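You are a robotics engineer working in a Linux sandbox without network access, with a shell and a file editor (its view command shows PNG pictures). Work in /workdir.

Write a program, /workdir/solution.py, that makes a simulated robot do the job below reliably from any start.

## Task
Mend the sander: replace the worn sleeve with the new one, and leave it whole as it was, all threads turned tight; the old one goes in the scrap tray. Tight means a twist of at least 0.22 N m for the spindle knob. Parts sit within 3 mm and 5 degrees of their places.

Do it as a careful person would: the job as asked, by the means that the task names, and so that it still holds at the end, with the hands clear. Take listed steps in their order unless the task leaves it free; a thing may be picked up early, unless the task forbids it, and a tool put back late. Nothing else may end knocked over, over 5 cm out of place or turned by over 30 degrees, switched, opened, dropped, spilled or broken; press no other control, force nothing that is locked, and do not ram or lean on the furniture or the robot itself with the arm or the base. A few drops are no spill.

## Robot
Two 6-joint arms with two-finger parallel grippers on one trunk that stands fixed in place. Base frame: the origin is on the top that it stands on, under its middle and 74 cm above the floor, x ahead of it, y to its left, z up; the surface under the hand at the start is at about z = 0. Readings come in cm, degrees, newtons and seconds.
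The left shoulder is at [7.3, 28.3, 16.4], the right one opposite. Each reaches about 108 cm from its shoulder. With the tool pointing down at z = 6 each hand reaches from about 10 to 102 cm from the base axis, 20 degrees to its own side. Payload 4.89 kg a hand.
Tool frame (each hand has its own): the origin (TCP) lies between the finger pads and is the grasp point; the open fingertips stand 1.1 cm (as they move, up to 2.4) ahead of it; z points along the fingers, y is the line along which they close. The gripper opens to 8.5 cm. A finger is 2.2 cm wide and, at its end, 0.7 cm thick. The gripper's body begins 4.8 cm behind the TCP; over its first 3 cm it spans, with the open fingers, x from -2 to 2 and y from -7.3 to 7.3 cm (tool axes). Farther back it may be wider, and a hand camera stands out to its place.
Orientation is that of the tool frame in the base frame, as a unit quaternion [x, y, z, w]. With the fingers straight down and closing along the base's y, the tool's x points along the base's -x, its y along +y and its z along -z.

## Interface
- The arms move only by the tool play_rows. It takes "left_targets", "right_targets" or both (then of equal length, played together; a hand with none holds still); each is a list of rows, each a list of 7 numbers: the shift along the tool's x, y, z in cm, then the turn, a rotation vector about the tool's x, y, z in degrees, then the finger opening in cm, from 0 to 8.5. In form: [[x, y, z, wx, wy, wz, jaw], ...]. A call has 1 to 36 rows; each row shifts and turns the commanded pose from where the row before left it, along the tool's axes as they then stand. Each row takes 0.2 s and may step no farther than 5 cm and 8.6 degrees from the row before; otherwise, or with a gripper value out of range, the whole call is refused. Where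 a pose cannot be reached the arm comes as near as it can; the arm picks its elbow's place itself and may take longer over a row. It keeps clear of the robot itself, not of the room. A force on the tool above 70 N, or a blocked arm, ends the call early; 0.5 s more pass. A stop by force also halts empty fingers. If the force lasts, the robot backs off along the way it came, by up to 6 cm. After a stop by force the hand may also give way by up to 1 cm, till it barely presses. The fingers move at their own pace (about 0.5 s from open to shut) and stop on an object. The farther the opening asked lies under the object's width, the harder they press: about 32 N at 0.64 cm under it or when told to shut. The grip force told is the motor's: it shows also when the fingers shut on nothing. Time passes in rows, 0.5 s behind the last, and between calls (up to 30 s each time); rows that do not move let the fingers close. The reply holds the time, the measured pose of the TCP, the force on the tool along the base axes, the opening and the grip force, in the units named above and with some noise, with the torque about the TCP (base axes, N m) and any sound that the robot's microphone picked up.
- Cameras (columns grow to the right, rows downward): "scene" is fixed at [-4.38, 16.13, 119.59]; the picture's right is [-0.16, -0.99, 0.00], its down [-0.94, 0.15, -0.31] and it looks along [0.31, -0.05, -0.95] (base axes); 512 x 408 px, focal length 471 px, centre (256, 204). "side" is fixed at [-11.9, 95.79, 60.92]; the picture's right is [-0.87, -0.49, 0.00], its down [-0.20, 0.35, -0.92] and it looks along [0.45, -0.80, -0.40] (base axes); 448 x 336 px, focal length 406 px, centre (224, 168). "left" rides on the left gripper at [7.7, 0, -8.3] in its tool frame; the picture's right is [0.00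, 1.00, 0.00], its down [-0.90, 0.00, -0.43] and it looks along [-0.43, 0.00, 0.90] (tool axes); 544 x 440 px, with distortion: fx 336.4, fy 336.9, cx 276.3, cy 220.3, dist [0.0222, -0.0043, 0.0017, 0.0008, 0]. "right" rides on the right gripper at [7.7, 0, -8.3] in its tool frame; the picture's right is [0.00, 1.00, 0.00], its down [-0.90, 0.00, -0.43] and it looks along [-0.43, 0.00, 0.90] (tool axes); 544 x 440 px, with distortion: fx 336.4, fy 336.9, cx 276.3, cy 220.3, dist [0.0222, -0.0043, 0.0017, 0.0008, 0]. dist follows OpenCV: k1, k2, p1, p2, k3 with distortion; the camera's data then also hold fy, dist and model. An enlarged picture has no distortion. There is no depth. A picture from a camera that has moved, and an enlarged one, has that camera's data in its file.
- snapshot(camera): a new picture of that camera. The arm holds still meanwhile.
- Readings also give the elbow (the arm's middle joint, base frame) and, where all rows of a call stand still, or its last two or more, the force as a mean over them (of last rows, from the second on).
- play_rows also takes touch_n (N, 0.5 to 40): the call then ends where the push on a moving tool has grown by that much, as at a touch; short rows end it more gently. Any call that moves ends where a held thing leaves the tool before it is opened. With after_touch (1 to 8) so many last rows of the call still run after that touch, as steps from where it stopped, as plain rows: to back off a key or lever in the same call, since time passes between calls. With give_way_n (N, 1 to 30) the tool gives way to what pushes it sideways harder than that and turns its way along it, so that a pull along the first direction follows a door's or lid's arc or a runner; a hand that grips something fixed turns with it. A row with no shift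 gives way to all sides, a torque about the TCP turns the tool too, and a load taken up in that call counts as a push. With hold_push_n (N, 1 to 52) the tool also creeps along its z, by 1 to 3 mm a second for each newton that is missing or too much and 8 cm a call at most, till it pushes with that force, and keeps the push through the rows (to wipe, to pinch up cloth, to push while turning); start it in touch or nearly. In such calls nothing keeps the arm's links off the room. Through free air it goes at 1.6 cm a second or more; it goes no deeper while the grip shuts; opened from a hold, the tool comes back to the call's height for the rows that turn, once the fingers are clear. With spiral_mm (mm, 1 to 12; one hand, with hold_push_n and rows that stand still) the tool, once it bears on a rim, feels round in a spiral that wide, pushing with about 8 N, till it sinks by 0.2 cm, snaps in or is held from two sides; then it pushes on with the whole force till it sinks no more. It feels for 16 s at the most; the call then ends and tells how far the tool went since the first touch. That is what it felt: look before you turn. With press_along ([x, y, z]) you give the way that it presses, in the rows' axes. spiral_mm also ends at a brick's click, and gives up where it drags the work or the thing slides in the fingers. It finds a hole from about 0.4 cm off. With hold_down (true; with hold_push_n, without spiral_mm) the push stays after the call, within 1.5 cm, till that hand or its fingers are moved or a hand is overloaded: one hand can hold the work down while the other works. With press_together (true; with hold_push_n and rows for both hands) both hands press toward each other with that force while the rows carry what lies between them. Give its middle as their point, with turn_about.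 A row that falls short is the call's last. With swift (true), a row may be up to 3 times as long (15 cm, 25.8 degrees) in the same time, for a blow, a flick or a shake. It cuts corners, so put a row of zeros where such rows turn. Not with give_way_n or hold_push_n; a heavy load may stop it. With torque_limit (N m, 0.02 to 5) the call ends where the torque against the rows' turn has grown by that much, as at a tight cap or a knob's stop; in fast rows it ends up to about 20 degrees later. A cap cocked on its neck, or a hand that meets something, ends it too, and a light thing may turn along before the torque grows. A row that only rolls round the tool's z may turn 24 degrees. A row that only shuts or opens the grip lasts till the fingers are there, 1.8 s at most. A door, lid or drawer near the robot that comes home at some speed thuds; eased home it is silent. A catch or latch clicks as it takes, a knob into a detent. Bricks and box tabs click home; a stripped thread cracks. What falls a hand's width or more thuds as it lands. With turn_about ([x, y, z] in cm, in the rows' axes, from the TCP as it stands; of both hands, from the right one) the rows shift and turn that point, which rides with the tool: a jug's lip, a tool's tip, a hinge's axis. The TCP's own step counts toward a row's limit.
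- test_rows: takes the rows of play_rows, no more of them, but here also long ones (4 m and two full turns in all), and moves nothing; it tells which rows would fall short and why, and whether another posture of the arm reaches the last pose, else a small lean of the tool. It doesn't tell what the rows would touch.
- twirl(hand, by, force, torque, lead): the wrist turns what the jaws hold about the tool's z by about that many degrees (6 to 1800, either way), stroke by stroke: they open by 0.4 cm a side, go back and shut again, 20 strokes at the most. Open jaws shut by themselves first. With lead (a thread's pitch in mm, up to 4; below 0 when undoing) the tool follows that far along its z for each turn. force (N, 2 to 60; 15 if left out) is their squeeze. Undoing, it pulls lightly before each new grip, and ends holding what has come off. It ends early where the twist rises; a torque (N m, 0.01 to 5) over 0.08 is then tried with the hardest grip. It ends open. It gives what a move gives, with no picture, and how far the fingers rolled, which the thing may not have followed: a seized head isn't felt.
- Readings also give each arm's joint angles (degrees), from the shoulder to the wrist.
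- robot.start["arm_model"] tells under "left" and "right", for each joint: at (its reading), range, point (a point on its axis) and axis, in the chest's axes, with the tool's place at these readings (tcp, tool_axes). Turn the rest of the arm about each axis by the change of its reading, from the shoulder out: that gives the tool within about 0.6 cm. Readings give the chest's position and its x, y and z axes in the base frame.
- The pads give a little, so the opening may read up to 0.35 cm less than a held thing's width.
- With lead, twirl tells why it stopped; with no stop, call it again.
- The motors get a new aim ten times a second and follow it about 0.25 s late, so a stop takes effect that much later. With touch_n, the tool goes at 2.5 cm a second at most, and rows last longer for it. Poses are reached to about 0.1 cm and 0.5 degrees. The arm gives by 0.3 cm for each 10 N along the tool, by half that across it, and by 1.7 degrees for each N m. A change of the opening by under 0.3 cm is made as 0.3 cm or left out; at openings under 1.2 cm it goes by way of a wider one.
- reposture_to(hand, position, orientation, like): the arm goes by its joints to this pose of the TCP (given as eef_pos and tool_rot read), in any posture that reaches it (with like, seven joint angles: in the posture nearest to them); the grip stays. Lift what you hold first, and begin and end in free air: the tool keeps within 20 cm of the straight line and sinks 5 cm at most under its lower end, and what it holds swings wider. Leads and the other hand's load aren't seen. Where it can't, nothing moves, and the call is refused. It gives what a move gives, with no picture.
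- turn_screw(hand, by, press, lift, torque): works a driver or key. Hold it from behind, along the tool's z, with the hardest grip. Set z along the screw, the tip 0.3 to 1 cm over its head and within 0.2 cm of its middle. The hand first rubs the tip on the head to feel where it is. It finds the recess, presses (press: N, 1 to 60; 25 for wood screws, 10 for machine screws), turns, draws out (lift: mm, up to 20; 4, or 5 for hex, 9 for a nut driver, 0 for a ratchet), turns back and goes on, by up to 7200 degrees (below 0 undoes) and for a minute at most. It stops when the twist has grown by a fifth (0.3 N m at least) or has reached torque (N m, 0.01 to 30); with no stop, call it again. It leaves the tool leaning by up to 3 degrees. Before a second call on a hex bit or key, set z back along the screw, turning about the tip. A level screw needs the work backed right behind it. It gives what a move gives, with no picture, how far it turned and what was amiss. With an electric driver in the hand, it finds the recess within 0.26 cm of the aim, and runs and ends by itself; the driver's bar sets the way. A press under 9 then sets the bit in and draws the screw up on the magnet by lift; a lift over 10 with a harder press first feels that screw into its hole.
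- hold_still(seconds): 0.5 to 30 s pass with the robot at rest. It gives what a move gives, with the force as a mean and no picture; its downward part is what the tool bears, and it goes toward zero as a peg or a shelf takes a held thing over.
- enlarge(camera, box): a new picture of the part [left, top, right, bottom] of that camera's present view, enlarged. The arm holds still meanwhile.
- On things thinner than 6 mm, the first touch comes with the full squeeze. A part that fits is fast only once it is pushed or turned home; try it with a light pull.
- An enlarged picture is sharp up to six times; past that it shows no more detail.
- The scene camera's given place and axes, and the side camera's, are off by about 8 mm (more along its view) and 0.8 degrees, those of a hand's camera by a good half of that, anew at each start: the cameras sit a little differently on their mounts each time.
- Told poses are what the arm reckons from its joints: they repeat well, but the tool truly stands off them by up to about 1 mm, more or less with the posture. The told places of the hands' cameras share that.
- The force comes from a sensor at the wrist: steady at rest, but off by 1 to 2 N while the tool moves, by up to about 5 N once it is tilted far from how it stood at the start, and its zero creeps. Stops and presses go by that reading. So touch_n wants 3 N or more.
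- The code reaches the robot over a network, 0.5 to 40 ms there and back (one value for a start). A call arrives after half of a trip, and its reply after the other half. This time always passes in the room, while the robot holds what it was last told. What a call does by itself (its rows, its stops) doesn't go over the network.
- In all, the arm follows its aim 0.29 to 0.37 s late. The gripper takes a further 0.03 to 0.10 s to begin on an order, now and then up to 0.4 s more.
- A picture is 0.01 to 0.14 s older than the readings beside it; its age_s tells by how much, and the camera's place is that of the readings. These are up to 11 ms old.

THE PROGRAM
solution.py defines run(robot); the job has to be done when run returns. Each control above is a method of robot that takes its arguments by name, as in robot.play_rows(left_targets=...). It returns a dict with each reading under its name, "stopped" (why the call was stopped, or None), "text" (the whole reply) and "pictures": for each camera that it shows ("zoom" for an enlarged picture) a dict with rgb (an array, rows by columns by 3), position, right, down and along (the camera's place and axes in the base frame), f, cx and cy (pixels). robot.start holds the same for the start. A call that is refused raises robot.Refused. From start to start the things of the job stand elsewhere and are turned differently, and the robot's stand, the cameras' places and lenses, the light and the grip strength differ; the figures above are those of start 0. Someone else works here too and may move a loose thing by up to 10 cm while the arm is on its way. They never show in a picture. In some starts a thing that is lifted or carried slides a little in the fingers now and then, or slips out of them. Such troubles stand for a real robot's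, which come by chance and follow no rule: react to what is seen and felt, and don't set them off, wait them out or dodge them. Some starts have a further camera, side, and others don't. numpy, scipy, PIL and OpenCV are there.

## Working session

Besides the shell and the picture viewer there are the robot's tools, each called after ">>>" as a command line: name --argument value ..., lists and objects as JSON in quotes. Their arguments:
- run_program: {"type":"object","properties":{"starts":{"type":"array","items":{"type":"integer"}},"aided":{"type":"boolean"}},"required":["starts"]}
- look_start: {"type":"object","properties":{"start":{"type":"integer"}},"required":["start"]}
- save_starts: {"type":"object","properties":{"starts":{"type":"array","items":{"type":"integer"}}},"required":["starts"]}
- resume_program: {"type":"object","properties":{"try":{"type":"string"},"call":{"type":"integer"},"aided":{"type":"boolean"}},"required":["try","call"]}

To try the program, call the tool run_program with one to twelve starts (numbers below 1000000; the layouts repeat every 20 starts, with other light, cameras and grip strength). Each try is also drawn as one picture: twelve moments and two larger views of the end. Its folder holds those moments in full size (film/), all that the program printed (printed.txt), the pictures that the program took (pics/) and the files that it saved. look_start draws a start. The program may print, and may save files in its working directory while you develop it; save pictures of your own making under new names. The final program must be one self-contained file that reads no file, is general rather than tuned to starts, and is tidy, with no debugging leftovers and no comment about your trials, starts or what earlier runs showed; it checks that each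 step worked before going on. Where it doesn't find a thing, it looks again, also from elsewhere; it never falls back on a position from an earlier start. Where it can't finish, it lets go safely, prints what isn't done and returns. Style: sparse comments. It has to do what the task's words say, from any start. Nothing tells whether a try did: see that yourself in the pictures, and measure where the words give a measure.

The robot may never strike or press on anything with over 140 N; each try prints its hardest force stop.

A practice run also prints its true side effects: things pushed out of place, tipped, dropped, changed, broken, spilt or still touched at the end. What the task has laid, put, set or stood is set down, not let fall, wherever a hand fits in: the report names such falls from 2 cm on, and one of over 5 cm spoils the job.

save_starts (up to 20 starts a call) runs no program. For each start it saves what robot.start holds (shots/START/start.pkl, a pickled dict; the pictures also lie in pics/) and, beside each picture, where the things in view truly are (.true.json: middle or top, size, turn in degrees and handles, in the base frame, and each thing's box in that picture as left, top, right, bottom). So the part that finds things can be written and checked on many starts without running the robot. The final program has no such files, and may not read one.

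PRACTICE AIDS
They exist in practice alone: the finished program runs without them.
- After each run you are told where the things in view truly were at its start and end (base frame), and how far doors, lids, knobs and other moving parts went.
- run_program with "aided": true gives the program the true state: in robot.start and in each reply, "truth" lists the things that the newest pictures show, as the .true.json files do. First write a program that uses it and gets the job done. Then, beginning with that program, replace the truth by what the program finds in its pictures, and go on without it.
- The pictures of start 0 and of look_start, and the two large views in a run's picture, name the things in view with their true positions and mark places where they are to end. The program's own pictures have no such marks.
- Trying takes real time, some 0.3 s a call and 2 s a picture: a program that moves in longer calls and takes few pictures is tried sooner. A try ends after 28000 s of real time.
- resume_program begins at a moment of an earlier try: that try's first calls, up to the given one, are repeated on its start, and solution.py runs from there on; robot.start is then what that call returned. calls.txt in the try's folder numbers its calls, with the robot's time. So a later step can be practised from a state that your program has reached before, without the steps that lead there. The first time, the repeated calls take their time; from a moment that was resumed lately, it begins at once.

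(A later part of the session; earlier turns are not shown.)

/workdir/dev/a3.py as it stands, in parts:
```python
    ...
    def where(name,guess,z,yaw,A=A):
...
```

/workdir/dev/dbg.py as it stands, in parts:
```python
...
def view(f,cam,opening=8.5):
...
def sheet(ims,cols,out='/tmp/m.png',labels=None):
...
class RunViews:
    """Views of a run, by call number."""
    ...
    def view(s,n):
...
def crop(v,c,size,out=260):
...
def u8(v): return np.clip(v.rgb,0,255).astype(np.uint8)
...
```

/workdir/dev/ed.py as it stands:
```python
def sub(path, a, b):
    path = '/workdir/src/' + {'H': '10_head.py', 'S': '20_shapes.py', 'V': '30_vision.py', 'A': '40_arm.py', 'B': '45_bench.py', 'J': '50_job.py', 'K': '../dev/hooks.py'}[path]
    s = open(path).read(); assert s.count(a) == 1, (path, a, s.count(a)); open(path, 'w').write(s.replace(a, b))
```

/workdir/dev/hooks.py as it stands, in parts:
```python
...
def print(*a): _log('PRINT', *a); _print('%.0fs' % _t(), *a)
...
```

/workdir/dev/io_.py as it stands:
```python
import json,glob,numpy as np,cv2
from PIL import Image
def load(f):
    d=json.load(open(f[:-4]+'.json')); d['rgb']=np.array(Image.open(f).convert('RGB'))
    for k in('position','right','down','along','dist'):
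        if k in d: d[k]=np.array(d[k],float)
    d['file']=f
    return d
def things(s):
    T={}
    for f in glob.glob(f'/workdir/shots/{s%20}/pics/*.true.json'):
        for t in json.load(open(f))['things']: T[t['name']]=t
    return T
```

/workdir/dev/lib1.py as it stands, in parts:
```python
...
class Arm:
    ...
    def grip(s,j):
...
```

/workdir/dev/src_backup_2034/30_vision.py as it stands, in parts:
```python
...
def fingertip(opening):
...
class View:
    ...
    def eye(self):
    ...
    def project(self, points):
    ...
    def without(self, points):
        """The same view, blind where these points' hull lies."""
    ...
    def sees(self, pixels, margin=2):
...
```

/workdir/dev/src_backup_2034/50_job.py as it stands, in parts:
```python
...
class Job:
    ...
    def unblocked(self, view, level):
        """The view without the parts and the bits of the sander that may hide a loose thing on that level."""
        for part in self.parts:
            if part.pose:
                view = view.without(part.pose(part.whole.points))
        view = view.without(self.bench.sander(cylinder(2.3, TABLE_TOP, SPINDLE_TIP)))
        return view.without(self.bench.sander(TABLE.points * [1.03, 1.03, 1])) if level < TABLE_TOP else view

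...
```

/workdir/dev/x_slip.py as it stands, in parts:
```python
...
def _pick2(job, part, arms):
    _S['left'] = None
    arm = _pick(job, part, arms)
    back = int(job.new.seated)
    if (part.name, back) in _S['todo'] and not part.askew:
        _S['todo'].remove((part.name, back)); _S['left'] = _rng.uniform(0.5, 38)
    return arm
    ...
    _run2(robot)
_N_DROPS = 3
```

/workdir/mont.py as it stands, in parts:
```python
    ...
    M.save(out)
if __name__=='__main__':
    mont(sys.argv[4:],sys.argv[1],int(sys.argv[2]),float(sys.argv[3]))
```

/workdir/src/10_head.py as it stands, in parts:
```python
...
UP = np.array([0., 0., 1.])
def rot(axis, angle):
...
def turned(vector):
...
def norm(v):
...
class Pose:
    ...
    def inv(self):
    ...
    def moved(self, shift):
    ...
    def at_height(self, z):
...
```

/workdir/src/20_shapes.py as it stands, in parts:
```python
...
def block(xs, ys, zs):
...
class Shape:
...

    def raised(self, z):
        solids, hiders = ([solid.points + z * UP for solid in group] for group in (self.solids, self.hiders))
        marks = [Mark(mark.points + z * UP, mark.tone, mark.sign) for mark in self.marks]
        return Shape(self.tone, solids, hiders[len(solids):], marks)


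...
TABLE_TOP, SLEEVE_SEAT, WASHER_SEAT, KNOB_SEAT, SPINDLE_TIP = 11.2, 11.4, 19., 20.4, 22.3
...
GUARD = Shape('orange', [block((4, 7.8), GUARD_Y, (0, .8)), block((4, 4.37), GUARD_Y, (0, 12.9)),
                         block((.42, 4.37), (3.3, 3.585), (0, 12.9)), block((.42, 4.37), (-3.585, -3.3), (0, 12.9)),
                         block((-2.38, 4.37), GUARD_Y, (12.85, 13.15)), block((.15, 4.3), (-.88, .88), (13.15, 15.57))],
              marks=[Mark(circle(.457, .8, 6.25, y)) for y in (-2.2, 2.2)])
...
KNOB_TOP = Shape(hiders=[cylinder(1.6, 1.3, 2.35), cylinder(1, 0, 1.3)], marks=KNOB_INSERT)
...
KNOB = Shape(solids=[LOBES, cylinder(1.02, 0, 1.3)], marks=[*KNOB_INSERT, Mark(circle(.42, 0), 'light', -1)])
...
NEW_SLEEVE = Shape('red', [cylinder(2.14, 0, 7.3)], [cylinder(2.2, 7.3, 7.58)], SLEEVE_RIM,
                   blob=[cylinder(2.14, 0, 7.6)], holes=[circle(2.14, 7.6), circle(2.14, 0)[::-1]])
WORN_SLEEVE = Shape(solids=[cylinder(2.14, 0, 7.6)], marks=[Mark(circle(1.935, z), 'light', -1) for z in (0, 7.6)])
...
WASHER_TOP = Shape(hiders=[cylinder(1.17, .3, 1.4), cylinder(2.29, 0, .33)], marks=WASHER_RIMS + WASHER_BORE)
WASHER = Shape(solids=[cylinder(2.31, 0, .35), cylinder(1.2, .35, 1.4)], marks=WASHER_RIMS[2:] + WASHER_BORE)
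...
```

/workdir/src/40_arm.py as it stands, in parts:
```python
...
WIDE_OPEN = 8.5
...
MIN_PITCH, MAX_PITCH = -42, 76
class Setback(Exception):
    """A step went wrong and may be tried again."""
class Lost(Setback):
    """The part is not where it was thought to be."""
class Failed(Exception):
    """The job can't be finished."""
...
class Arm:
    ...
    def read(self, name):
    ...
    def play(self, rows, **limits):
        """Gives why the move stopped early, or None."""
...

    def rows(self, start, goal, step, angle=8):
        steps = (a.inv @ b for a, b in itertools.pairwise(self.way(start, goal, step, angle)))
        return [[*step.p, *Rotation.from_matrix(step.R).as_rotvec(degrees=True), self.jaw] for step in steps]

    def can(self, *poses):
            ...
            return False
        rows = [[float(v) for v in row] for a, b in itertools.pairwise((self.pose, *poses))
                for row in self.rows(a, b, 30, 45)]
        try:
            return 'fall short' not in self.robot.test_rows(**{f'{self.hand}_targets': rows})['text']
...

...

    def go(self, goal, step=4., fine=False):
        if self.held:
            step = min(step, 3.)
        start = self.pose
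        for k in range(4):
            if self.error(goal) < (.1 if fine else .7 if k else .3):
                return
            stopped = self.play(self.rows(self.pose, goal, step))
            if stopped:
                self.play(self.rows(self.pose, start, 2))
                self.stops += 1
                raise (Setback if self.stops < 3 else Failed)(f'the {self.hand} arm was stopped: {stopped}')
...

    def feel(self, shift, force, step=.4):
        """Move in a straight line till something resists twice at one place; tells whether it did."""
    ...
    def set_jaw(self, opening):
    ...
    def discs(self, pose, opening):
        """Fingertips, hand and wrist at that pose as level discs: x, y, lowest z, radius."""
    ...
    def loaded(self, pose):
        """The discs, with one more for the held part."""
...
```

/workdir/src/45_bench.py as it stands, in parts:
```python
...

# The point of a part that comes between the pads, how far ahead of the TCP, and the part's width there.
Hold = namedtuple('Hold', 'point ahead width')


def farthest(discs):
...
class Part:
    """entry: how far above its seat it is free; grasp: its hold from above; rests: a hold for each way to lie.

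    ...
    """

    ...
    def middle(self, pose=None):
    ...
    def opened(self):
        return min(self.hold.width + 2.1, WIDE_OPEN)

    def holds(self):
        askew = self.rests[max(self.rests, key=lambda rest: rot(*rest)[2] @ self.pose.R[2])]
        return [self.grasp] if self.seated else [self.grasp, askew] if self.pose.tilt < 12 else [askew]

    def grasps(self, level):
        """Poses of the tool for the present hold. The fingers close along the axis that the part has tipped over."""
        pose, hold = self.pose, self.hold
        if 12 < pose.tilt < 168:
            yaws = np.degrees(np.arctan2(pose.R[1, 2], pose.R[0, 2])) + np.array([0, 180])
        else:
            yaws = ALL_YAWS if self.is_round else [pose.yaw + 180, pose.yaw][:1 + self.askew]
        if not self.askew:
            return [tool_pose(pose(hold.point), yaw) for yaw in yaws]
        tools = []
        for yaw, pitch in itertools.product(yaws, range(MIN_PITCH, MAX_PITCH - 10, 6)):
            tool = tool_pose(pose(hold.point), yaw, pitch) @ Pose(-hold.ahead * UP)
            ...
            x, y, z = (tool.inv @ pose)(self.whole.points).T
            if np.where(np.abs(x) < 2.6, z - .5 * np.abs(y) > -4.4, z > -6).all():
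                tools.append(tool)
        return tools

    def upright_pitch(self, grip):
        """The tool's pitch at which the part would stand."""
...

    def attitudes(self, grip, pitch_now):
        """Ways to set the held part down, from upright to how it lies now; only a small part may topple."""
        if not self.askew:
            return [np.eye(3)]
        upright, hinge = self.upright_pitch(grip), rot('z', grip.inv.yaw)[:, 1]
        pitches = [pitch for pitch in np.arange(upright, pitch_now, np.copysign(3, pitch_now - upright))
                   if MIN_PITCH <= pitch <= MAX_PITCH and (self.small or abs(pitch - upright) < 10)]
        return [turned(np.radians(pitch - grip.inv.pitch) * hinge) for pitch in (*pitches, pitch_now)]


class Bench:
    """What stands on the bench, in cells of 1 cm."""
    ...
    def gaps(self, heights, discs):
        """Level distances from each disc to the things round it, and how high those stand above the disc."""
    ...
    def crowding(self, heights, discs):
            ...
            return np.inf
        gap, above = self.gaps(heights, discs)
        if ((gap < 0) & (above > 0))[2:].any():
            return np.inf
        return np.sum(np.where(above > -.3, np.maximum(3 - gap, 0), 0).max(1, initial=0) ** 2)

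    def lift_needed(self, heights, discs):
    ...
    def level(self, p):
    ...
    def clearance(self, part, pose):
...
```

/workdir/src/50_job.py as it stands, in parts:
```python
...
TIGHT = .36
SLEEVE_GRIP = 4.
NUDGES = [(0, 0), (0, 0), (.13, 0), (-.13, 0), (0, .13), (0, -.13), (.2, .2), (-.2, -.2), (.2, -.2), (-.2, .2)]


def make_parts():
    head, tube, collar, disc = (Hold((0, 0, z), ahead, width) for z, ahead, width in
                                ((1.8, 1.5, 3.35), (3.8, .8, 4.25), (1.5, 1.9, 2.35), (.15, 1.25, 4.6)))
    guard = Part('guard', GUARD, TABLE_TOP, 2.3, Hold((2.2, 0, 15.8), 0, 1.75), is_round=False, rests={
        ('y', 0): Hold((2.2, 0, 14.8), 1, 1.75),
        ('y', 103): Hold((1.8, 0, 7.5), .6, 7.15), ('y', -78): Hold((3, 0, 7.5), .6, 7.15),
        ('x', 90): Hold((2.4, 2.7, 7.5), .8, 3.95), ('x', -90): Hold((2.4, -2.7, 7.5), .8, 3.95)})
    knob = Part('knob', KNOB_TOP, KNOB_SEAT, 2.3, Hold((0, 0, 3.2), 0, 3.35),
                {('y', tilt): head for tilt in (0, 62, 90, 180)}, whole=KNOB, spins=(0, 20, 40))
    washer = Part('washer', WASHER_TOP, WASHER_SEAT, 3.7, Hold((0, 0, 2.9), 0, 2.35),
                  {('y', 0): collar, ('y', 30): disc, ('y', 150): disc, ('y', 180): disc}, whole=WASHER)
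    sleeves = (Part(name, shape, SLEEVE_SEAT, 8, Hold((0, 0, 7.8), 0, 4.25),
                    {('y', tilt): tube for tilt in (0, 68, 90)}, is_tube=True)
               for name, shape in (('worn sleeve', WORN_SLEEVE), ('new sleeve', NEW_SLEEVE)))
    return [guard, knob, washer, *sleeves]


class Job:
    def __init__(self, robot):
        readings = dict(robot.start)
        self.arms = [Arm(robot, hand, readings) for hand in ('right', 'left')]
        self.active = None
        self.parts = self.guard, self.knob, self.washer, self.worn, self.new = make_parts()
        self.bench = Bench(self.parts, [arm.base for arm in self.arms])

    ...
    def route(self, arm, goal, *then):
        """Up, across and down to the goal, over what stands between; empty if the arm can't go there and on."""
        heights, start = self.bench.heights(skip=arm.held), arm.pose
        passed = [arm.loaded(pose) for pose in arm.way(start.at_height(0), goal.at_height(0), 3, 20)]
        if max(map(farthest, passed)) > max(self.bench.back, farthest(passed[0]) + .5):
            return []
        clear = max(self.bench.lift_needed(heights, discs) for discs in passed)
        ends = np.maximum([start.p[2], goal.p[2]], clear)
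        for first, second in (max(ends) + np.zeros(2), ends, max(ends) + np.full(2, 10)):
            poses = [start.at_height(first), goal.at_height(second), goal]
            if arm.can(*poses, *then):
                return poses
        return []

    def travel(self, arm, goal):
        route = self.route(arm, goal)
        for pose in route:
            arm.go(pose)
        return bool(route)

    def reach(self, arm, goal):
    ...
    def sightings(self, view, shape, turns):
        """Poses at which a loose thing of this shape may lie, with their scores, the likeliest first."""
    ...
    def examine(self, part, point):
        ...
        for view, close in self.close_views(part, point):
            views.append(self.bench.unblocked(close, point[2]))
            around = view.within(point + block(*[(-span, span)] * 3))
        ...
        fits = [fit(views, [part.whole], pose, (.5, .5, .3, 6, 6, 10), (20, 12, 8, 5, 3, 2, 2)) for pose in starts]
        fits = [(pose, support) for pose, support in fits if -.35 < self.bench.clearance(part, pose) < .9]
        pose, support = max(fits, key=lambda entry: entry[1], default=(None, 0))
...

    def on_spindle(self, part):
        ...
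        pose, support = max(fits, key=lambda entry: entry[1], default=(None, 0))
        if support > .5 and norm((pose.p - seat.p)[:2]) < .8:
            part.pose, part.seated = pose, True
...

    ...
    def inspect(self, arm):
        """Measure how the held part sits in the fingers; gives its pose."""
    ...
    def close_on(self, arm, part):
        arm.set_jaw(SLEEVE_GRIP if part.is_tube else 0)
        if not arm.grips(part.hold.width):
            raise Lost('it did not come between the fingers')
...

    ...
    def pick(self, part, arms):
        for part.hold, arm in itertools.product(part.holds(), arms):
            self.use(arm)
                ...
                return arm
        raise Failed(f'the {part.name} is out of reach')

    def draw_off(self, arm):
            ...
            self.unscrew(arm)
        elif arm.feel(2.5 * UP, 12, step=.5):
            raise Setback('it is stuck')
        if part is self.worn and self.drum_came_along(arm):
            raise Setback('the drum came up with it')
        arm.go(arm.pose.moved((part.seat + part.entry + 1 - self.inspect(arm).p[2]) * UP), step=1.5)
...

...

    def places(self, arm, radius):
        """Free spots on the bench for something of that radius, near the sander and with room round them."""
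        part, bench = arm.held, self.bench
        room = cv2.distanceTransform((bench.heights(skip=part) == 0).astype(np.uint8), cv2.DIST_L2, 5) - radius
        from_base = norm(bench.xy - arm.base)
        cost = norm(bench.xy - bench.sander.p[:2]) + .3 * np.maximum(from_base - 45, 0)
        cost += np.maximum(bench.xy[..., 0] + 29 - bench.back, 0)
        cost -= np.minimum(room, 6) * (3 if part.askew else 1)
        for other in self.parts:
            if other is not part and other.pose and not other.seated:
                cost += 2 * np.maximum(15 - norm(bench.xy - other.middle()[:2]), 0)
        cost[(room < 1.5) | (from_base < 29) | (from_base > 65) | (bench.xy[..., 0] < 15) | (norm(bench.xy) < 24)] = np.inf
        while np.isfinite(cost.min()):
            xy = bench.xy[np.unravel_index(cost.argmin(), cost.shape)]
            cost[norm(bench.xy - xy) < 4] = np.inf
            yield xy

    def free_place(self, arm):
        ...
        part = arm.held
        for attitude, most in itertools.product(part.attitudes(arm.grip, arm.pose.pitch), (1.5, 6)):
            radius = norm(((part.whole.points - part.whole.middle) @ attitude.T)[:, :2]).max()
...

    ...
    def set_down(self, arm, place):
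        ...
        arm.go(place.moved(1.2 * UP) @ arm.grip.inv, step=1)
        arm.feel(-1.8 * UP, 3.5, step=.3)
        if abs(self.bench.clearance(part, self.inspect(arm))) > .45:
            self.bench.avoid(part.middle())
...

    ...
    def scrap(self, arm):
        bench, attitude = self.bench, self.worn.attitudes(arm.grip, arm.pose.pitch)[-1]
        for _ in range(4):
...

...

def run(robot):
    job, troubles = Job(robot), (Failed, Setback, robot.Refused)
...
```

```bash
cd /workdir && for s in 46 49 50; do echo "== $s"; grep -B9 -A1 'PRINT.*\(slipped\|empty\|stuck\)' runs/020_start$s/log.txt | cut -c1-185; done
```

```text
== 46
  60.5   fit inspect spindle guard v55 sup 0.55 [33.22 -3.96 13.83] y-0.6 t0.3 d [ 0.03 -0.02 -0.34] ERR [0.   0.03 1.73] tilt 0
  60.5   fit inspect spindle guard v55 sup 0.88 [33.09 -3.97 12.21] y-0.6 t0.7 d [-0.11 -0.03 -0.77] ERR [-0.01  0.03  0.06] tilt 0
  61.8    #56 r n2  p[35.4, -4.02, 31.83] F[0.0, -0.2, -1.8] M-0.010 op1.8 g42.8  
  63.3    #57 r n4  p[45.4, -4.09, 31.87] F[-0.2, -0.1, -1.5] M0.000 op1.8 g43.0  
  63.3   fit inspect spindle guard v58 sup 0.94 [43.23 -4.03 14.51] y-0.8 t0.2 d [ 0.13  0.02 -0.05] ERR [ 0.02 -0.04  0.01] tilt 0
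  63.3 > free_place right
  63.3 < free_place [ 26.65 -22.64   0.  ] y-30.0 t0.0
  63.3 > set_down right [ 26.65 -22.64   0.  ] y-30.0 t0.0 pitch 180
  64.9    #61 r n3  p[45.35, -4.1, 39.29] F[-0.1, -0.3, 0.2] M0.000 op0.0 g30.6 e tool; the commanded pose is now the measured one 
  64.9 PRINT guard: it slipped out of the fingers; trying again
  66.0    #62 r n1  p[45.35, -4.1, 39.29] F[0.1, 0.1, -0.1] M0.000 op3.89 g0.1  
--
 299.2    #258 r n1  p[33.22, -4.0, 26.32] F[-0.3, -0.2, 0.5] M0.020 op4.54 g0.0  
 300.1    #259 r n1  p[33.22, -3.99, 26.42] F[-0.3, 0.0, 0.5] M0.010 op4.54 g0.1  
 302.6    #260 r n9 {'touch_n': 6} p[33.24, -3.99, 22.03] F[0.0, -0.2, 0.5] M0.020 op4.54 g0.0  
 303.5    #261 r n1  p[33.22, -4.01, 21.9] F[0.2, 0.0, 0.3] M0.020 op4.54 g0.1  
 305.2    #262 r n1  p[33.25, -4.07, 21.94] F[0.5, 0.0, 1.3] M0.000 op2.23 g42.1  
 305.2   fit inspect collar washer v263 sup 0.69 [33.19 -4.02 19.08] y-0.3 t0.1 d [-0.03 -0.01  0.08] ERR [-0.01 -0.02  0.08] tilt 0
 305.2 > draw_off right
 307.1    #264 r n5 {'touch_n': 12} p[33.25, -4.07, 23.8] F[-0.3, -0.4, -1.7] M0.010 op0.76 g42.8 es on the row's line, as far along as the tool got 
 308.3    #265 r n2 {'touch_n': 12} p[33.25, -4.07, 23.8] F[0.8, 0.2, -2.5] M-0.050 op0.76 g42.7 es on the row's line, as far along as the tool got 
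 308.3 PRINT washer: it is stuck; trying again
 308.3 > put_back right
 309.3    #266 r n6 {'touch_n': 4.5} p[33.25, -4.07, 23.8] F[-0.6, -0.7, 0.4] M0.010 op0.76 g43.0 es on the row's line, as far along as the tool got 
 310.3    #267 r n6 {'touch_n': 4.5} p[33.25, -4.07, 23.8] F[-0.7, -1.2, 1.5] M0.030 op0.76 g43.0 es on the row's line, as far along as the tool got 
 310.3 PRINT washer: the fingers are empty; trying again
 311.3    #268 r n1  p[33.25, -4.07, 23.79] F[0.0, -0.4, -0.2] M0.000 op4.43 g0.1  
== 49
  56.1    #48 r n9 {'touch_n': 6} p[25.47, -3.94, 27.07] F[0.0, -0.4, 0.0] M0.010 op3.81 g0.1  
  57.0    #49 r n1  p[25.44, -4.0, 27.05] F[0.3, -0.7, 0.2] M0.020 op3.81 g0.0  
  57.8    #50 r n1  p[25.41, -4.0, 26.91] F[-0.3, -0.7, 0.5] M0.010 op3.81 g0.1  
  58.7    #51 r n1  p[25.47, -3.93, 27.02] F[-0.5, -0.4, -0.1] M0.010 op3.81 g0.1  
  59.6    #52 r n1  p[25.43, -3.98, 27.04] F[0.1, -0.5, -0.1] M0.020 op3.81 g0.1  
  60.6    #53 r n1  p[25.43, -3.97, 27.03] F[-0.4, -0.3, -0.1] M0.030 op1.8 g36.1  
  60.6   fit inspect spindle guard v54 sup 0.93 [23.18 -3.96 11.23] y0.3 t0.2 d [-0.05  0.01  0.03] ERR [-0.    0.07  0.01] tilt 0
  60.6 > draw_off right
  62.4    #55 r n5 {'touch_n': 12} p[25.42, -3.99, 29.59] F[0.4, -0.6, -0.9] M-0.020 op0.88 g3.3  
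  62.4 PRINT guard: the fingers are empty; trying again
  63.5    #56 r n1  p[25.41, -4.0, 29.56] F[0.4, -0.6, -1.0] M-0.010 op3.88 g0.1  
== 50
 328.4   fit inspect collar washer v374 sup 0.13 [ 34.91 -43.     1.49] y-73.6 t0.7 d [-0.06  0.07  0.13] ERR [-0.09 -0.01 -0.51] tilt 0
 328.4   fit inspect collar washer v374 sup 0.11 [ 34.96 -43.09   1.05] y-73.8 t0.6 d [-0.   -0.02 -0.11] ERR [-0.04 -0.1  -0.95] tilt 0
 328.4   fit inspect collar washer v374 sup 0.11 [ 34.94 -43.03   0.8 ] y-73.8 t1.6 d [-0.03  0.05 -0.16] ERR [-0.07 -0.01 -1.2 ] tilt 0
 328.4   fit inspect collar washer v374 sup 0.12 [ 34.92 -42.98   0.74] y-73.7 t1.4 d [-0.05  0.09 -0.03] ERR [-0.09  0.03 -1.26] tilt 0
 328.4   fit inspect collar washer v374 sup 0.33 [ 34.93 -43.     2.  ] y-73.5 t2.9 d [-0.04  0.08 -0.57] ERR [-0.08  0.04 -0.01] tilt 0
 328.4 > slide_on right
 328.4   roomiest right washer 24 map 10 yaw 178 pitch -1 twist 136 crowd 0.0
 331.2    #377 r n8  p[34.97, -42.99, 27.18] F[-0.4, 0.0, -1.4] M-0.010 op2.36 g36.1  
 333.2    #378 r n14  p[31.57, -23.69, 27.02] F[0.0, 0.2, -0.1] M-0.010 op0.0 g27.6 e tool; the commanded pose is now the measured one ['heard: thud']
 333.2 PRINT washer: it slipped out of the fingers; trying again
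 334.3    #379 r n1  p[31.59, -23.69, 27.02] F[0.1, -0.4, -0.2] M-0.010 op4.52 g0.2  
```

```bash
cd /workdir && cat > dev/lost.py <<'EOF'
exec(open('/workdir/dev/dbg.py').read())
# lost.py run name [size] : closest views of the part at its last true place
ims=[];L=[]
for a in sys.argv[1:]:
    run,nm,*sz=a.split(':'); R=RunViews(run); nm=[k for k in ('spindle guard','spindle knob','collar washer','worn sleeve','new sleeve') if nm in k][0]
    t=[r for r in R.recs if nm in r['truth']][-1]['truth'][nm]; c=t['centre']; print(run,nm,c,t['tilt']); vs=[]
    for r in R.recs:
        if 'file' not in r or nm not in r['truth'] or norm(np.array(r['truth'][nm]['centre'])-c)>.5: continue
        v=R.view(r['n'])
        if v.sees(v.project(np.array(c))[None],20)[0]: vs.append((norm(v.eye.p-c),v.n,v))
    for d,n,v in sorted(vs)[:4]: ims.append(crop(v,c,float(sz[0]) if sz else 16,300)(u8(v))); L.append(f'{run[-7:]} v{n} d{d:.0f}')
sheet(ims,4,labels=L)
EOF
python3 dev/lost.py 020_start50:washer; grep 'examine' runs/020_start50/log.txt | grep '> ex' | head -20
```

```text
020_start50 collar washer [31.7, -27.5, 1.5] 0
  37.4 > examine new sleeve [ 38.87 -28.29   3.8 ]
 335.7 > examine washer [ 31.5  -23.71   0.7 ]
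 348.3 > examine washer [-0.47  2.25  1.76]
 359.9 > examine washer [29.07 -8.2  12.41]
 372.7 > examine washer [ 28.7  -16.13   1.76]
 381.8 > examine washer [ -7.3  -22.93   0.7 ]
 398.5 > examine washer [62.25 13.15  1.21]
 407.2 > examine washer [ 41.85 -17.25   1.21]
 423.7 > examine washer [50.81 22.03  1.76]
 432.3 > examine washer [51.61 33.23  1.76]
 438.2 > examine washer [ 49.18 -38.58   1.76]
 447.9 > examine washer [ 59.18 -52.98   1.21]
 460.9 > examine washer [-10.76 -34.23   1.76]
 460.9 > examine washer [  9.64 -47.03   1.21]
 465.6 > examine washer [56.3  19.39  1.76]
 474.1 > examine washer [39.9  -3.01  1.76]
 493.8 > examine washer [ 67.25 -57.77   1.21]
 503.1 > examine washer [ 10.85 -69.77   1.21]
 517.4 > examine washer [  9.54 -37.55   1.76]
 517.4 > examine washer [-0.46 -1.15  1.21]
```

View /tmp/m.png

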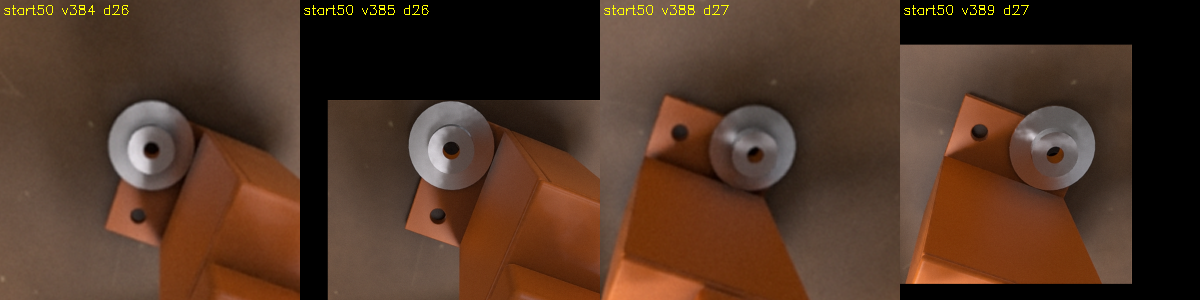

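```bash
cd /workdir && cat > dev/t_find.py <<'EOF'
exec(open('/workdir/dev/dbg.py').read())
src=open('/workdir/src/50_job.py').read(); exec(src[:src.index('def run(')])
TN={'guard':'spindle guard','knob':'spindle knob','washer':'collar washer','worn sleeve':'worn sleeve','new sleeve':'new sleeve'}
def mkjob(R,part_name,n):
    j=Job.__new__(Job); j.parts=j.guard,j.knob,j.washer,j.worn,j.new=make_parts(); j.bench=Bench(j.parts,[np.array([6,42]),np.array([6,-42])])
    j.bench.times_bare+=1; j.bench.times_shown+=1
    for r in R.recs:
        if r['n']>n: break
        for f in r['fits']:
            if f[0]=='sander': j.bench.sander=Pose(*f[3])
            if f[0]=='scrap' and f[4]>.6: j.bench.tray=Pose(*f[3])
            for p in j.parts:
                if f[0]==TN[p.name] and f[4]>.5 and f[1] in('confirm','examine','refit'): p.pose=Pose(*f[3])
    for p in j.parts[:4]:
        if p.pose is None: p.pose=j.bench.sander.moved(p.seat*UP)
    part=[p for p in j.parts if part_name in p.name][0]; part.pose=None
    return j,part
if __name__=='__main__':
    run,nm=sys.argv[1:3]; R=RunViews(run); full=[v for k,v in TN.items() if nm in k][0]
    c=np.array([r for r in R.recs if full in r['truth']][-1]['truth'][full]['centre']); k=0; ims=[];L=[]
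    for r in R.recs:
        if 'file' not in r or r['zoom'] or full not in r['truth'] or norm(np.array(r['truth'][full]['centre'])-c)>.5: continue
        v=R.view(r['n'])
        if not v.sees(v.project(c)[None],5)[0]: continue
        j,part=mkjob(R,nm,r['n']); s=j.sightings(v,part.whole,part.turns)
        hit=[i for i,(sc,p) in enumerate(s) if norm(part.middle(p)-c)<2.5]
        print(r['n'],'d%.0f'%norm(v.eye.p-c),'steep %.2f'%(norm(v.eye.p-c)/v.eye.p[2]),'top',['%.2f'%x[0] for x in s[:3]],'hit',hit[:1],hit and '%.2f'%s[hit[0]][0]); k+=1
        ims.append(crop(v,c,14,160)(u8(v))); L.append(r['n'])
        if k>15: break
    sheet(ims,8,labels=L)
EOF
python3 dev/t_find.py 019_start9 knob; grep '> examine' runs/019_start9/log.txt | awk '{printf "%s %s %s %s;", $1,$5,$6,$7}' | cut -c1-900
```

```text
171 d36 steep 1.40 top ['0.48', '0.47', '0.47'] hit [0] 0.48
175 d32 steep 1.23 top ['0.36', '0.36', '0.33'] hit [17] 0.30
180 d56 steep 1.19 top ['0.58', '0.58', '0.57'] hit [40] 0.37
184 d40 steep 1.00 top ['0.56', '0.53', '0.52'] hit [109] 0.37
188 d44 steep 1.09 top ['0.55', '0.54', '0.53'] hit [222] 0.33
193 d39 steep 1.11 top ['0.57', '0.57', '0.52'] hit [] []
198 d31 steep 1.00 top ['0.43', '0.39', '0.37'] hit [32] 0.30
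203 d51 steep 1.08 top ['0.52', '0.51', '0.51'] hit [37] 0.40
207 d28 steep 1.07 top ['0.48', '0.44', '0.44'] hit [190] 0.23
216 d35 steep 1.00 top ['0.50', '0.50', '0.46'] hit [12] 0.37
221 d30 steep 0.96 top ['0.43', '0.43', '0.42'] hit [9] 0.36
226 d51 steep 1.09 top ['0.55', '0.53', '0.52'] hit [472] 0.22
230 d31 steep 1.18 top ['0.54', '0.49', '0.45'] hit [23] 0.32
241 d39 steep 0.97 top ['0.57', '0.57', '0.56'] hit [76] 0.36
245 d40 steep 0.99 top ['0.51', '0.50', '0.50'] hit [] []
250 d60 steep 1.06 top ['0.64', '0.60', '0.58'] hit [27] 0.49
38.9 sleeve [ 14.39;193.4 [43. -5.81 1.18];206.3 [41.43 28.47 1.45];218.6 [35.03 0.87 1.45];232.7 [24.12 12.86 1.45];245.1 [30.12 11.66 1.45];264.3 [28.57 23.63 1.45];280.3 [39.37 17.61 1.45];296.9 [ 43.51 -39.14;311.4 [21.91 25.68 1.45];317.2 [ 61.99 -51.21;330.3 [ 65.18 -58.8;342.9 [-11.16 -33.8 1.45];342.9 [44.45 13.02 1.45];363.8 [21.49 15.99 1.45];377.8 [41.49 37.99 1.45];391.6 [ 16.55 -69.33;403.6 [ 54.55 -53.73;419.4 [28.3 27.95 1.45];432.1 [23.65 -1.36 12.65];471.1 [37.87 14.45 1.45];481.3 [ 17.07 -39.15;486.3 [ 44.11 -37.31;497.4 [ 37.71 -14.51;516.8 [ 39.22 -10.82;529.8 [34.34 5.7 12.65];544.0 [28.7 27.43 1.45];560.7 [50.29 15.83 1.66];576.8 [63.08 13.17 1.66];591.1 [49.49 59.98 1.45];611.6 [-9.12 -0.46 1.45];611.6 [55.66 11.15 1.45];632.5 [34.81 -9.09 1.45];645.6 [35.61 5.71 1.45];658.2 [56.58 41.58 1.45];671.8 [21.76 26.78 1.45];695.9 [ 34.06 -13.86;708.6 [24.84 26.15 1.45];
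```

View /tmp/m.png

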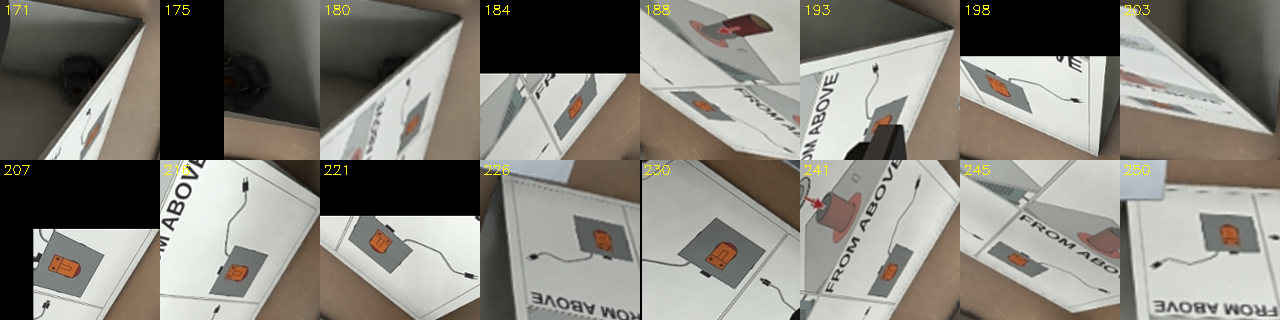

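```bash
cd /workdir && PYTHONPATH=dev python3 - <<'EOF'
from ed import sub
# ---- chained moves
sub('A', '''    def rows(self, start, goal, step, angle=8):
        steps = (a.inv @ b for a, b in itertools.pairwise(self.way(start, goal, step, angle)))
''', '''    def rows(self, poses, step, angle=8):
        legs = (self.way(*leg, step, angle) for leg in itertools.pairwise((self.pose, *poses)))
        steps = (a.inv @ b for leg in legs for a, b in itertools.pairwise(leg))
''')
sub('A', '''        rows = [[float(v) for v in row] for a, b in itertools.pairwise((self.pose, *poses))
                for row in self.rows(a, b, 30, 45)]
''', '''        rows = [[float(v) for v in row] for row in self.rows(poses, 30, 45)]
''')
sub('A', "def go(self, goal, step=4., fine=False):", "def go(self, goal, step=4., fine=False, via=()):")
sub('A', '''        start = self.pose
        for k in range(4):
''', '''        for k in range(4):
''')
sub('A', '''            stopped = self.play(self.rows(self.pose, goal, step))
            if stopped:
                self.play(self.rows(self.pose, start, 2))
''', '''            stopped = self.play(self.rows([goal] if k else [*via, goal], step))
            if stopped:
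''')
sub('B', '''        gap, above = self.gaps(heights, discs)
        return max(np.where(gap < 1.5, above, -99).max(initial=-99), -discs[:, 2].min()) + 1.5
''', '''        """How far the discs must rise to pass over what is near, and over a sleeve that someone may have moved."""
        gap, above = self.gaps(heights, discs)
        return 2 + (above - 3 * np.maximum(gap - 1.5, 0)).max(initial=7 - discs[:, 2].min())
''')
sub('J', '''        """Up, across and down to the goal, over what stands between; empty if the arm can't go there and on."""
        heights, start = self.bench.heights(skip=arm.held), arm.pose
        passed = [arm.loaded(pose) for pose in arm.way(start.at_height(0), goal.at_height(0), 3, 20)]
        if max(map(farthest, passed)) > max(self.bench.back, farthest(passed[0]) + .5):
            return []
        clear = max(self.bench.lift_needed(heights, discs) for discs in passed)
        ends = np.maximum([start.p[2], goal.p[2]], clear)
        for first, second in (max(ends) + np.zeros(2), ends, max(ends) + np.full(2, 10)):
            poses = [start.at_height(first), goal.at_height(second), goal]
            if arm.can(*poses, *then):
                return poses
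        return []

    def travel(self, arm, goal):
        route = self.route(arm, goal)
        for pose in route:
            arm.go(pose)
        return bool(route)
''', '''        """Poses that lead over what stands between here and the goal; none if the arm can't go there and on."""
        heights, start = self.bench.heights(skip=arm.held), arm.pose
        way = arm.way(start.at_height(0), goal.at_height(0), *((1.5, 8) if arm.held else (3, 20)))
        passed = [arm.loaded(pose) for pose in way]
        if max(map(farthest, passed)) > max(self.bench.back, farthest(passed[0]) + .5):
            return []
        clear = [self.bench.lift_needed(heights, discs) for discs in passed]
        ends = np.maximum([start.p[2], goal.p[2]], max(clear))
        routes = [[start.at_height(first), goal.at_height(last)]
                  for first, last in (max(ends) + np.zeros(2), ends, max(ends) + np.full(2, 10))]
        if arm.held:  # A load is carried low, where a fall does least harm.
            low = np.minimum(np.maximum.accumulate(clear), np.maximum.accumulate(clear[::-1])[::-1])
            routes.insert(0, [pose.at_height(z) for pose, z in zip(way, low)])
        return next((route for route in routes if arm.can(*route[:-1:4], route[-1], goal, *then)), [])

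    def travel(self, arm, goal):
        route = self.route(arm, goal)
        if route:
            arm.go(route[0])
            arm.go(route[-1], via=route[1:-1])
            arm.go(goal)
        return bool(route)
''')
# ---- holds
sub('B', '''# The point of a part that comes between the pads, how far ahead of the TCP, and the part's width there.
Hold = namedtuple('Hold', 'point ahead width')
''', '''# The point of a part that comes between the pads, how far ahead of the TCP, and the part's width there.
# The fingers close along the axis that the part has tipped over, or at a skew to it just to get it into the open.
Hold = namedtuple('Hold', 'point ahead width skew', defaults=[0])
''')
sub('B', "rests: a hold for each way to lie.", "rests: holds for each way to lie.")
sub('B', "return min(self.hold.width + 2.1, WIDE_OPEN)", "return min(self.hold.width + 2.1 + abs(self.hold.skew) / 15 * self.is_tube, WIDE_OPEN)")
sub('B', "[self.grasp, askew] if self.pose.tilt < 12 else [askew]", "[self.grasp, *askew] if self.pose.tilt < 12 else askew")
sub('B', '''        """Poses of the tool for the present hold. The fingers close along the axis that the part has tipped over."""
''', '''        """Poses of the tool for the present hold."""
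''')
sub('B', "+ np.array([0, 180])\n", "+ hold.skew + np.array([0, 180])\n")
sub('B', '''        tools = []
''', '''        tools, half = [], self.opened / 2 + .4
        fingers = block((-.7, .7), (-half, half), np.arange(fingertip(self.opened) - .4, -5, -.7))
''')
sub('B', '''            if np.where(np.abs(x) < 2.6, z - .5 * np.abs(y) > -4.4, z > -6).all():
''', '''            clear_of_palm = np.where(np.abs(x) < 2.6, z - .5 * np.abs(y) > -4.4, z > -6).all()
            if clear_of_palm and not self.whole.touches((pose.inv @ tool)(fingers), .5):
''')
sub('S', '''    def raised(self, z):
''', '''    def touches(self, points, margin):
        return any((points @ solid.faces[:, :3].T + solid.faces[:, 3]).max(1).min() < margin for solid in self.hiders)

    def raised(self, z):
''')
sub('B', '''        if not self.askew:
            return 0
''', '''        if self.hold.skew or not self.askew:
            return (tool.pitch / 40) ** 2
''')
sub('B', '''    def attitudes(self, grip, pitch_now):
        """Ways to set the held part down, from upright to how it lies now; only a small part may topple."""
        if not self.askew:
            return [np.eye(3)]
        upright, hinge = self.upright_pitch(grip), rot('z', grip.inv.yaw)[:, 1]
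        pitches = [pitch for pitch in np.arange(upright, pitch_now, np.copysign(3, pitch_now - upright))
                   if MIN_PITCH <= pitch <= MAX_PITCH and (self.small or abs(pitch - upright) < 10)]
        return [turned(np.radians(pitch - grip.inv.pitch) * hinge) for pitch in (*pitches, pitch_now)]
''', '''    def attitudes(self, tool, grip):
        """Ways to set the held part down, from upright to how it lies now; only a small part may topple."""
        if not self.askew:
            return [np.eye(3)]
        upright, hinge = self.upright_pitch(grip), rot('z', grip.inv.yaw)[:, 1]
        pitches = [] if self.hold.skew else np.arange(upright, tool.pitch, np.copysign(3, tool.pitch - upright))
        return [turned(np.radians(pitch - grip.inv.pitch) * hinge) for pitch in pitches
                if MIN_PITCH <= pitch <= MAX_PITCH and (self.small or abs(pitch - upright) < 10)] + [(tool @ grip).R]
''')
sub('J', "part.attitudes(arm.grip, arm.pose.pitch), (1.5, 6)", "part.attitudes(arm.pose, arm.grip), (1.5, 6)")
sub('J', "self.worn.attitudes(arm.grip, arm.pose.pitch)[-1]", "self.worn.attitudes(arm.pose, arm.grip)[-1]")
s = open('src/50_job.py').read()
a, b = s.index('def make_parts():'), s.index('class Job:')
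s = s[:a] + '''def make_parts():
    tab, tab_across = Hold((2.2, 0, 14.8), 1, 1.75), Hold((2.2, 0, 14.9), .6, 4.15)
    guard = Part('guard', GUARD, TABLE_TOP, 2.3, Hold((2.2, 0, 15.8), 0, 1.75), is_round=False, rests={
        ('y', 0): [tab],
        ('y', 103): [Hold((1.8, 0, 7.5), .6, 7.15), tab],
        ('y', -78): [Hold((3, 0, 7.5), .6, 7.15), tab],
        ('x', 90): [Hold((2.4, 2.7, 7.5), .8, 3.95), tab_across],
        ('x', -90): [Hold((2.4, -2.7, 7.5), .8, 3.95), tab_across]})
    head = [Hold((0, 0, 1.3 if skew else 1.8), 1.5, 3.35, skew) for skew in (0, 90, 30, -30, 60, -60)]
    knob = Part('knob', KNOB_TOP, KNOB_SEAT, 2.3, Hold((0, 0, 3.2), 0, 3.35),
                {('y', tilt): head for tilt in (0, 62, 90, 180)}, whole=KNOB, spins=(0, 20, 40))
    disc = [Hold((0, 0, .15), 1.25, 4.6, skew) for skew in (0, 30, -30, 60, -60, 90)]
    washer = Part('washer', WASHER_TOP, WASHER_SEAT, 3.7, Hold((0, 0, 2.9), 0, 2.35), whole=WASHER, rests={
        ('y', 0): [Hold((0, 0, 1.5), 1.9, 2.35)], ('y', 30): disc, ('y', 150): disc, ('y', 180): disc})
    tube = [Hold((0, 0, z), .8, 4.25, skew) for skew in (0, 30, -30) for z in (3.8, 1.8, 5.8)]
    tube.append(Hold((0, 0, 3.8), .8, 7.6, 90))
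    sleeves = (Part(name, shape, SLEEVE_SEAT, 8, Hold((0, 0, 7.8), 0, 4.25),
                    {('y', tilt): tube for tilt in (0, 48, 68, 90)}, is_tube=True)
               for name, shape in (('worn sleeve', WORN_SLEEVE), ('new sleeve', NEW_SLEEVE)))
    return [guard, knob, washer, *sleeves]


''' + s[b:]
open('src/50_job.py', 'w').write(s)
sub('J', "SLEEVE_GRIP = 4.\n", "")
sub('J', '''        arm.set_jaw(SLEEVE_GRIP if part.is_tube else 0)
''', '''        arm.set_jaw(part.hold.width - .25 if part.is_tube else 0)
        if part.small and part.hold.skew:
            part.hold = part.hold._replace(width=max(arm.read('opening'), 1.5))
''')
sub('J', "for part.hold, arm in itertools.product(part.holds(), arms):", "for arm, part.hold in itertools.product(arms, part.holds()):")
sub('J', "raise Failed(f'the {part.name} is out of reach')", "raise Lost('the hands find no way to it')")
sub('J', '''        elif arm.feel(2.5 * UP, 12, step=.5):
            raise Setback('it is stuck')
''', '''        elif arm.feel(2.5 * UP, 12, step=.5):
            self.inspect(arm)
            raise Setback('it is stuck')
''')
sub('J', "if abs(self.bench.clearance(part, self.inspect(arm))) > .45:", "if abs(self.bench.clearance(part, self.inspect(arm))) > (1.2 if part.askew else .45):")
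sub('J', "        arm.feel(-1.8 * UP, 3.5, step=.3)\n", "        arm.feel(-(2.3 if part.askew else 1.8) * UP, 3.5, step=.3)\n")
# ---- finding
sub('B', '''            if part.pose:
                view = view.without(part.pose(part.whole.points))
''', '''            for points in (part.pose(solid.points) for solid in part.whole.hiders if part.pose):
                if points[:, 2].max() > level + 1:
                    view = view.without(points)
''')
sub('J', "if support > .5 and norm((pose.p - seat.p)[:2]) < .8:", "if support > (.6 if part.is_tube else .5) and norm((pose.p - seat.p)[:2]) < .8:")
sub('J', "views.append(self.bench.unblocked(close, point[2]))", "views.append(self.bench.unblocked(close, self.bench.level(point)))")
sub('J', "if -.35 < self.bench.clearance(part, pose) < .9]", "if -.35 < self.bench.clearance(part, pose) < 1.1]")
# ---- parking
s = open('src/50_job.py').read()
a, b = s.index('    def places(self'), s.index('        while np.isfinite(cost.min())')
s = s[:a] + '''    def places(self, arm, radius):
        """Free spots for the held part: near, with room round them, and off the other parts' ways to the spindle."""
        part, bench = arm.held, self.bench
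        room = cv2.distanceTransform((bench.heights(skip=part) == 0).astype(np.uint8), cv2.DIST_L2, 5) - radius
        from_base, spots = norm(bench.xy - arm.base), (bench.xy - bench.sander.p[:2]) @ [1, 1j]
        cost = norm(bench.xy - part.middle()[:2]) + .3 * np.maximum(from_base - 45, 0)
        cost += np.maximum(bench.xy[..., 0] - bench.back + (29 if part.small or part.askew else 18), 0)
        cost -= 3 * np.minimum(room, 8) if part.askew else 1.5 * np.minimum(room, 6)
        for other in self.parts:
            if other is not part and other.pose and not other.seated:
                spot = (other.middle() - bench.sander.p)[:2] @ [1, 1j]
                apart = np.abs(np.angle(spots / spot)) * np.minimum(np.abs(spots), abs(spot))
                cost += 2 * np.maximum(8 + other.shape.size / 2 - apart, 0)
        cramped = (room < 1.5) | (from_base < 29) | (bench.xy[..., 0] < 15) | (norm(bench.xy) < 24)
        cost[cramped | (from_base > 65)] = np.inf
''' + s[b:]
open('src/50_job.py', 'w').write(s)
EOF
grep -n "self.rows(" src/*.py; ./build.sh dev/hooks.py dev/x_slip.py; sed -i 's/^_N_DROPS = 3/_N_DROPS = 2/' dev/x_slip.py; sed -i 's/_rng.uniform(0.5, 38)/_rng.uniform(0.5, 18 if part is job.guard else 36)/' dev/x_slip.py; ./build.sh dev/hooks.py dev/x_slip.py
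cat > dev/quiet.txt <<'EOF'
EOF
```

```text
src/40_arm.py:84:        rows = [[float(v) for v in row] for row in self.rows(poses, 30, 45)]
src/40_arm.py:100:            stopped = self.play(self.rows([goal] if k else [*via, goal], step))
1570 solution.py
1570 solution.py
```

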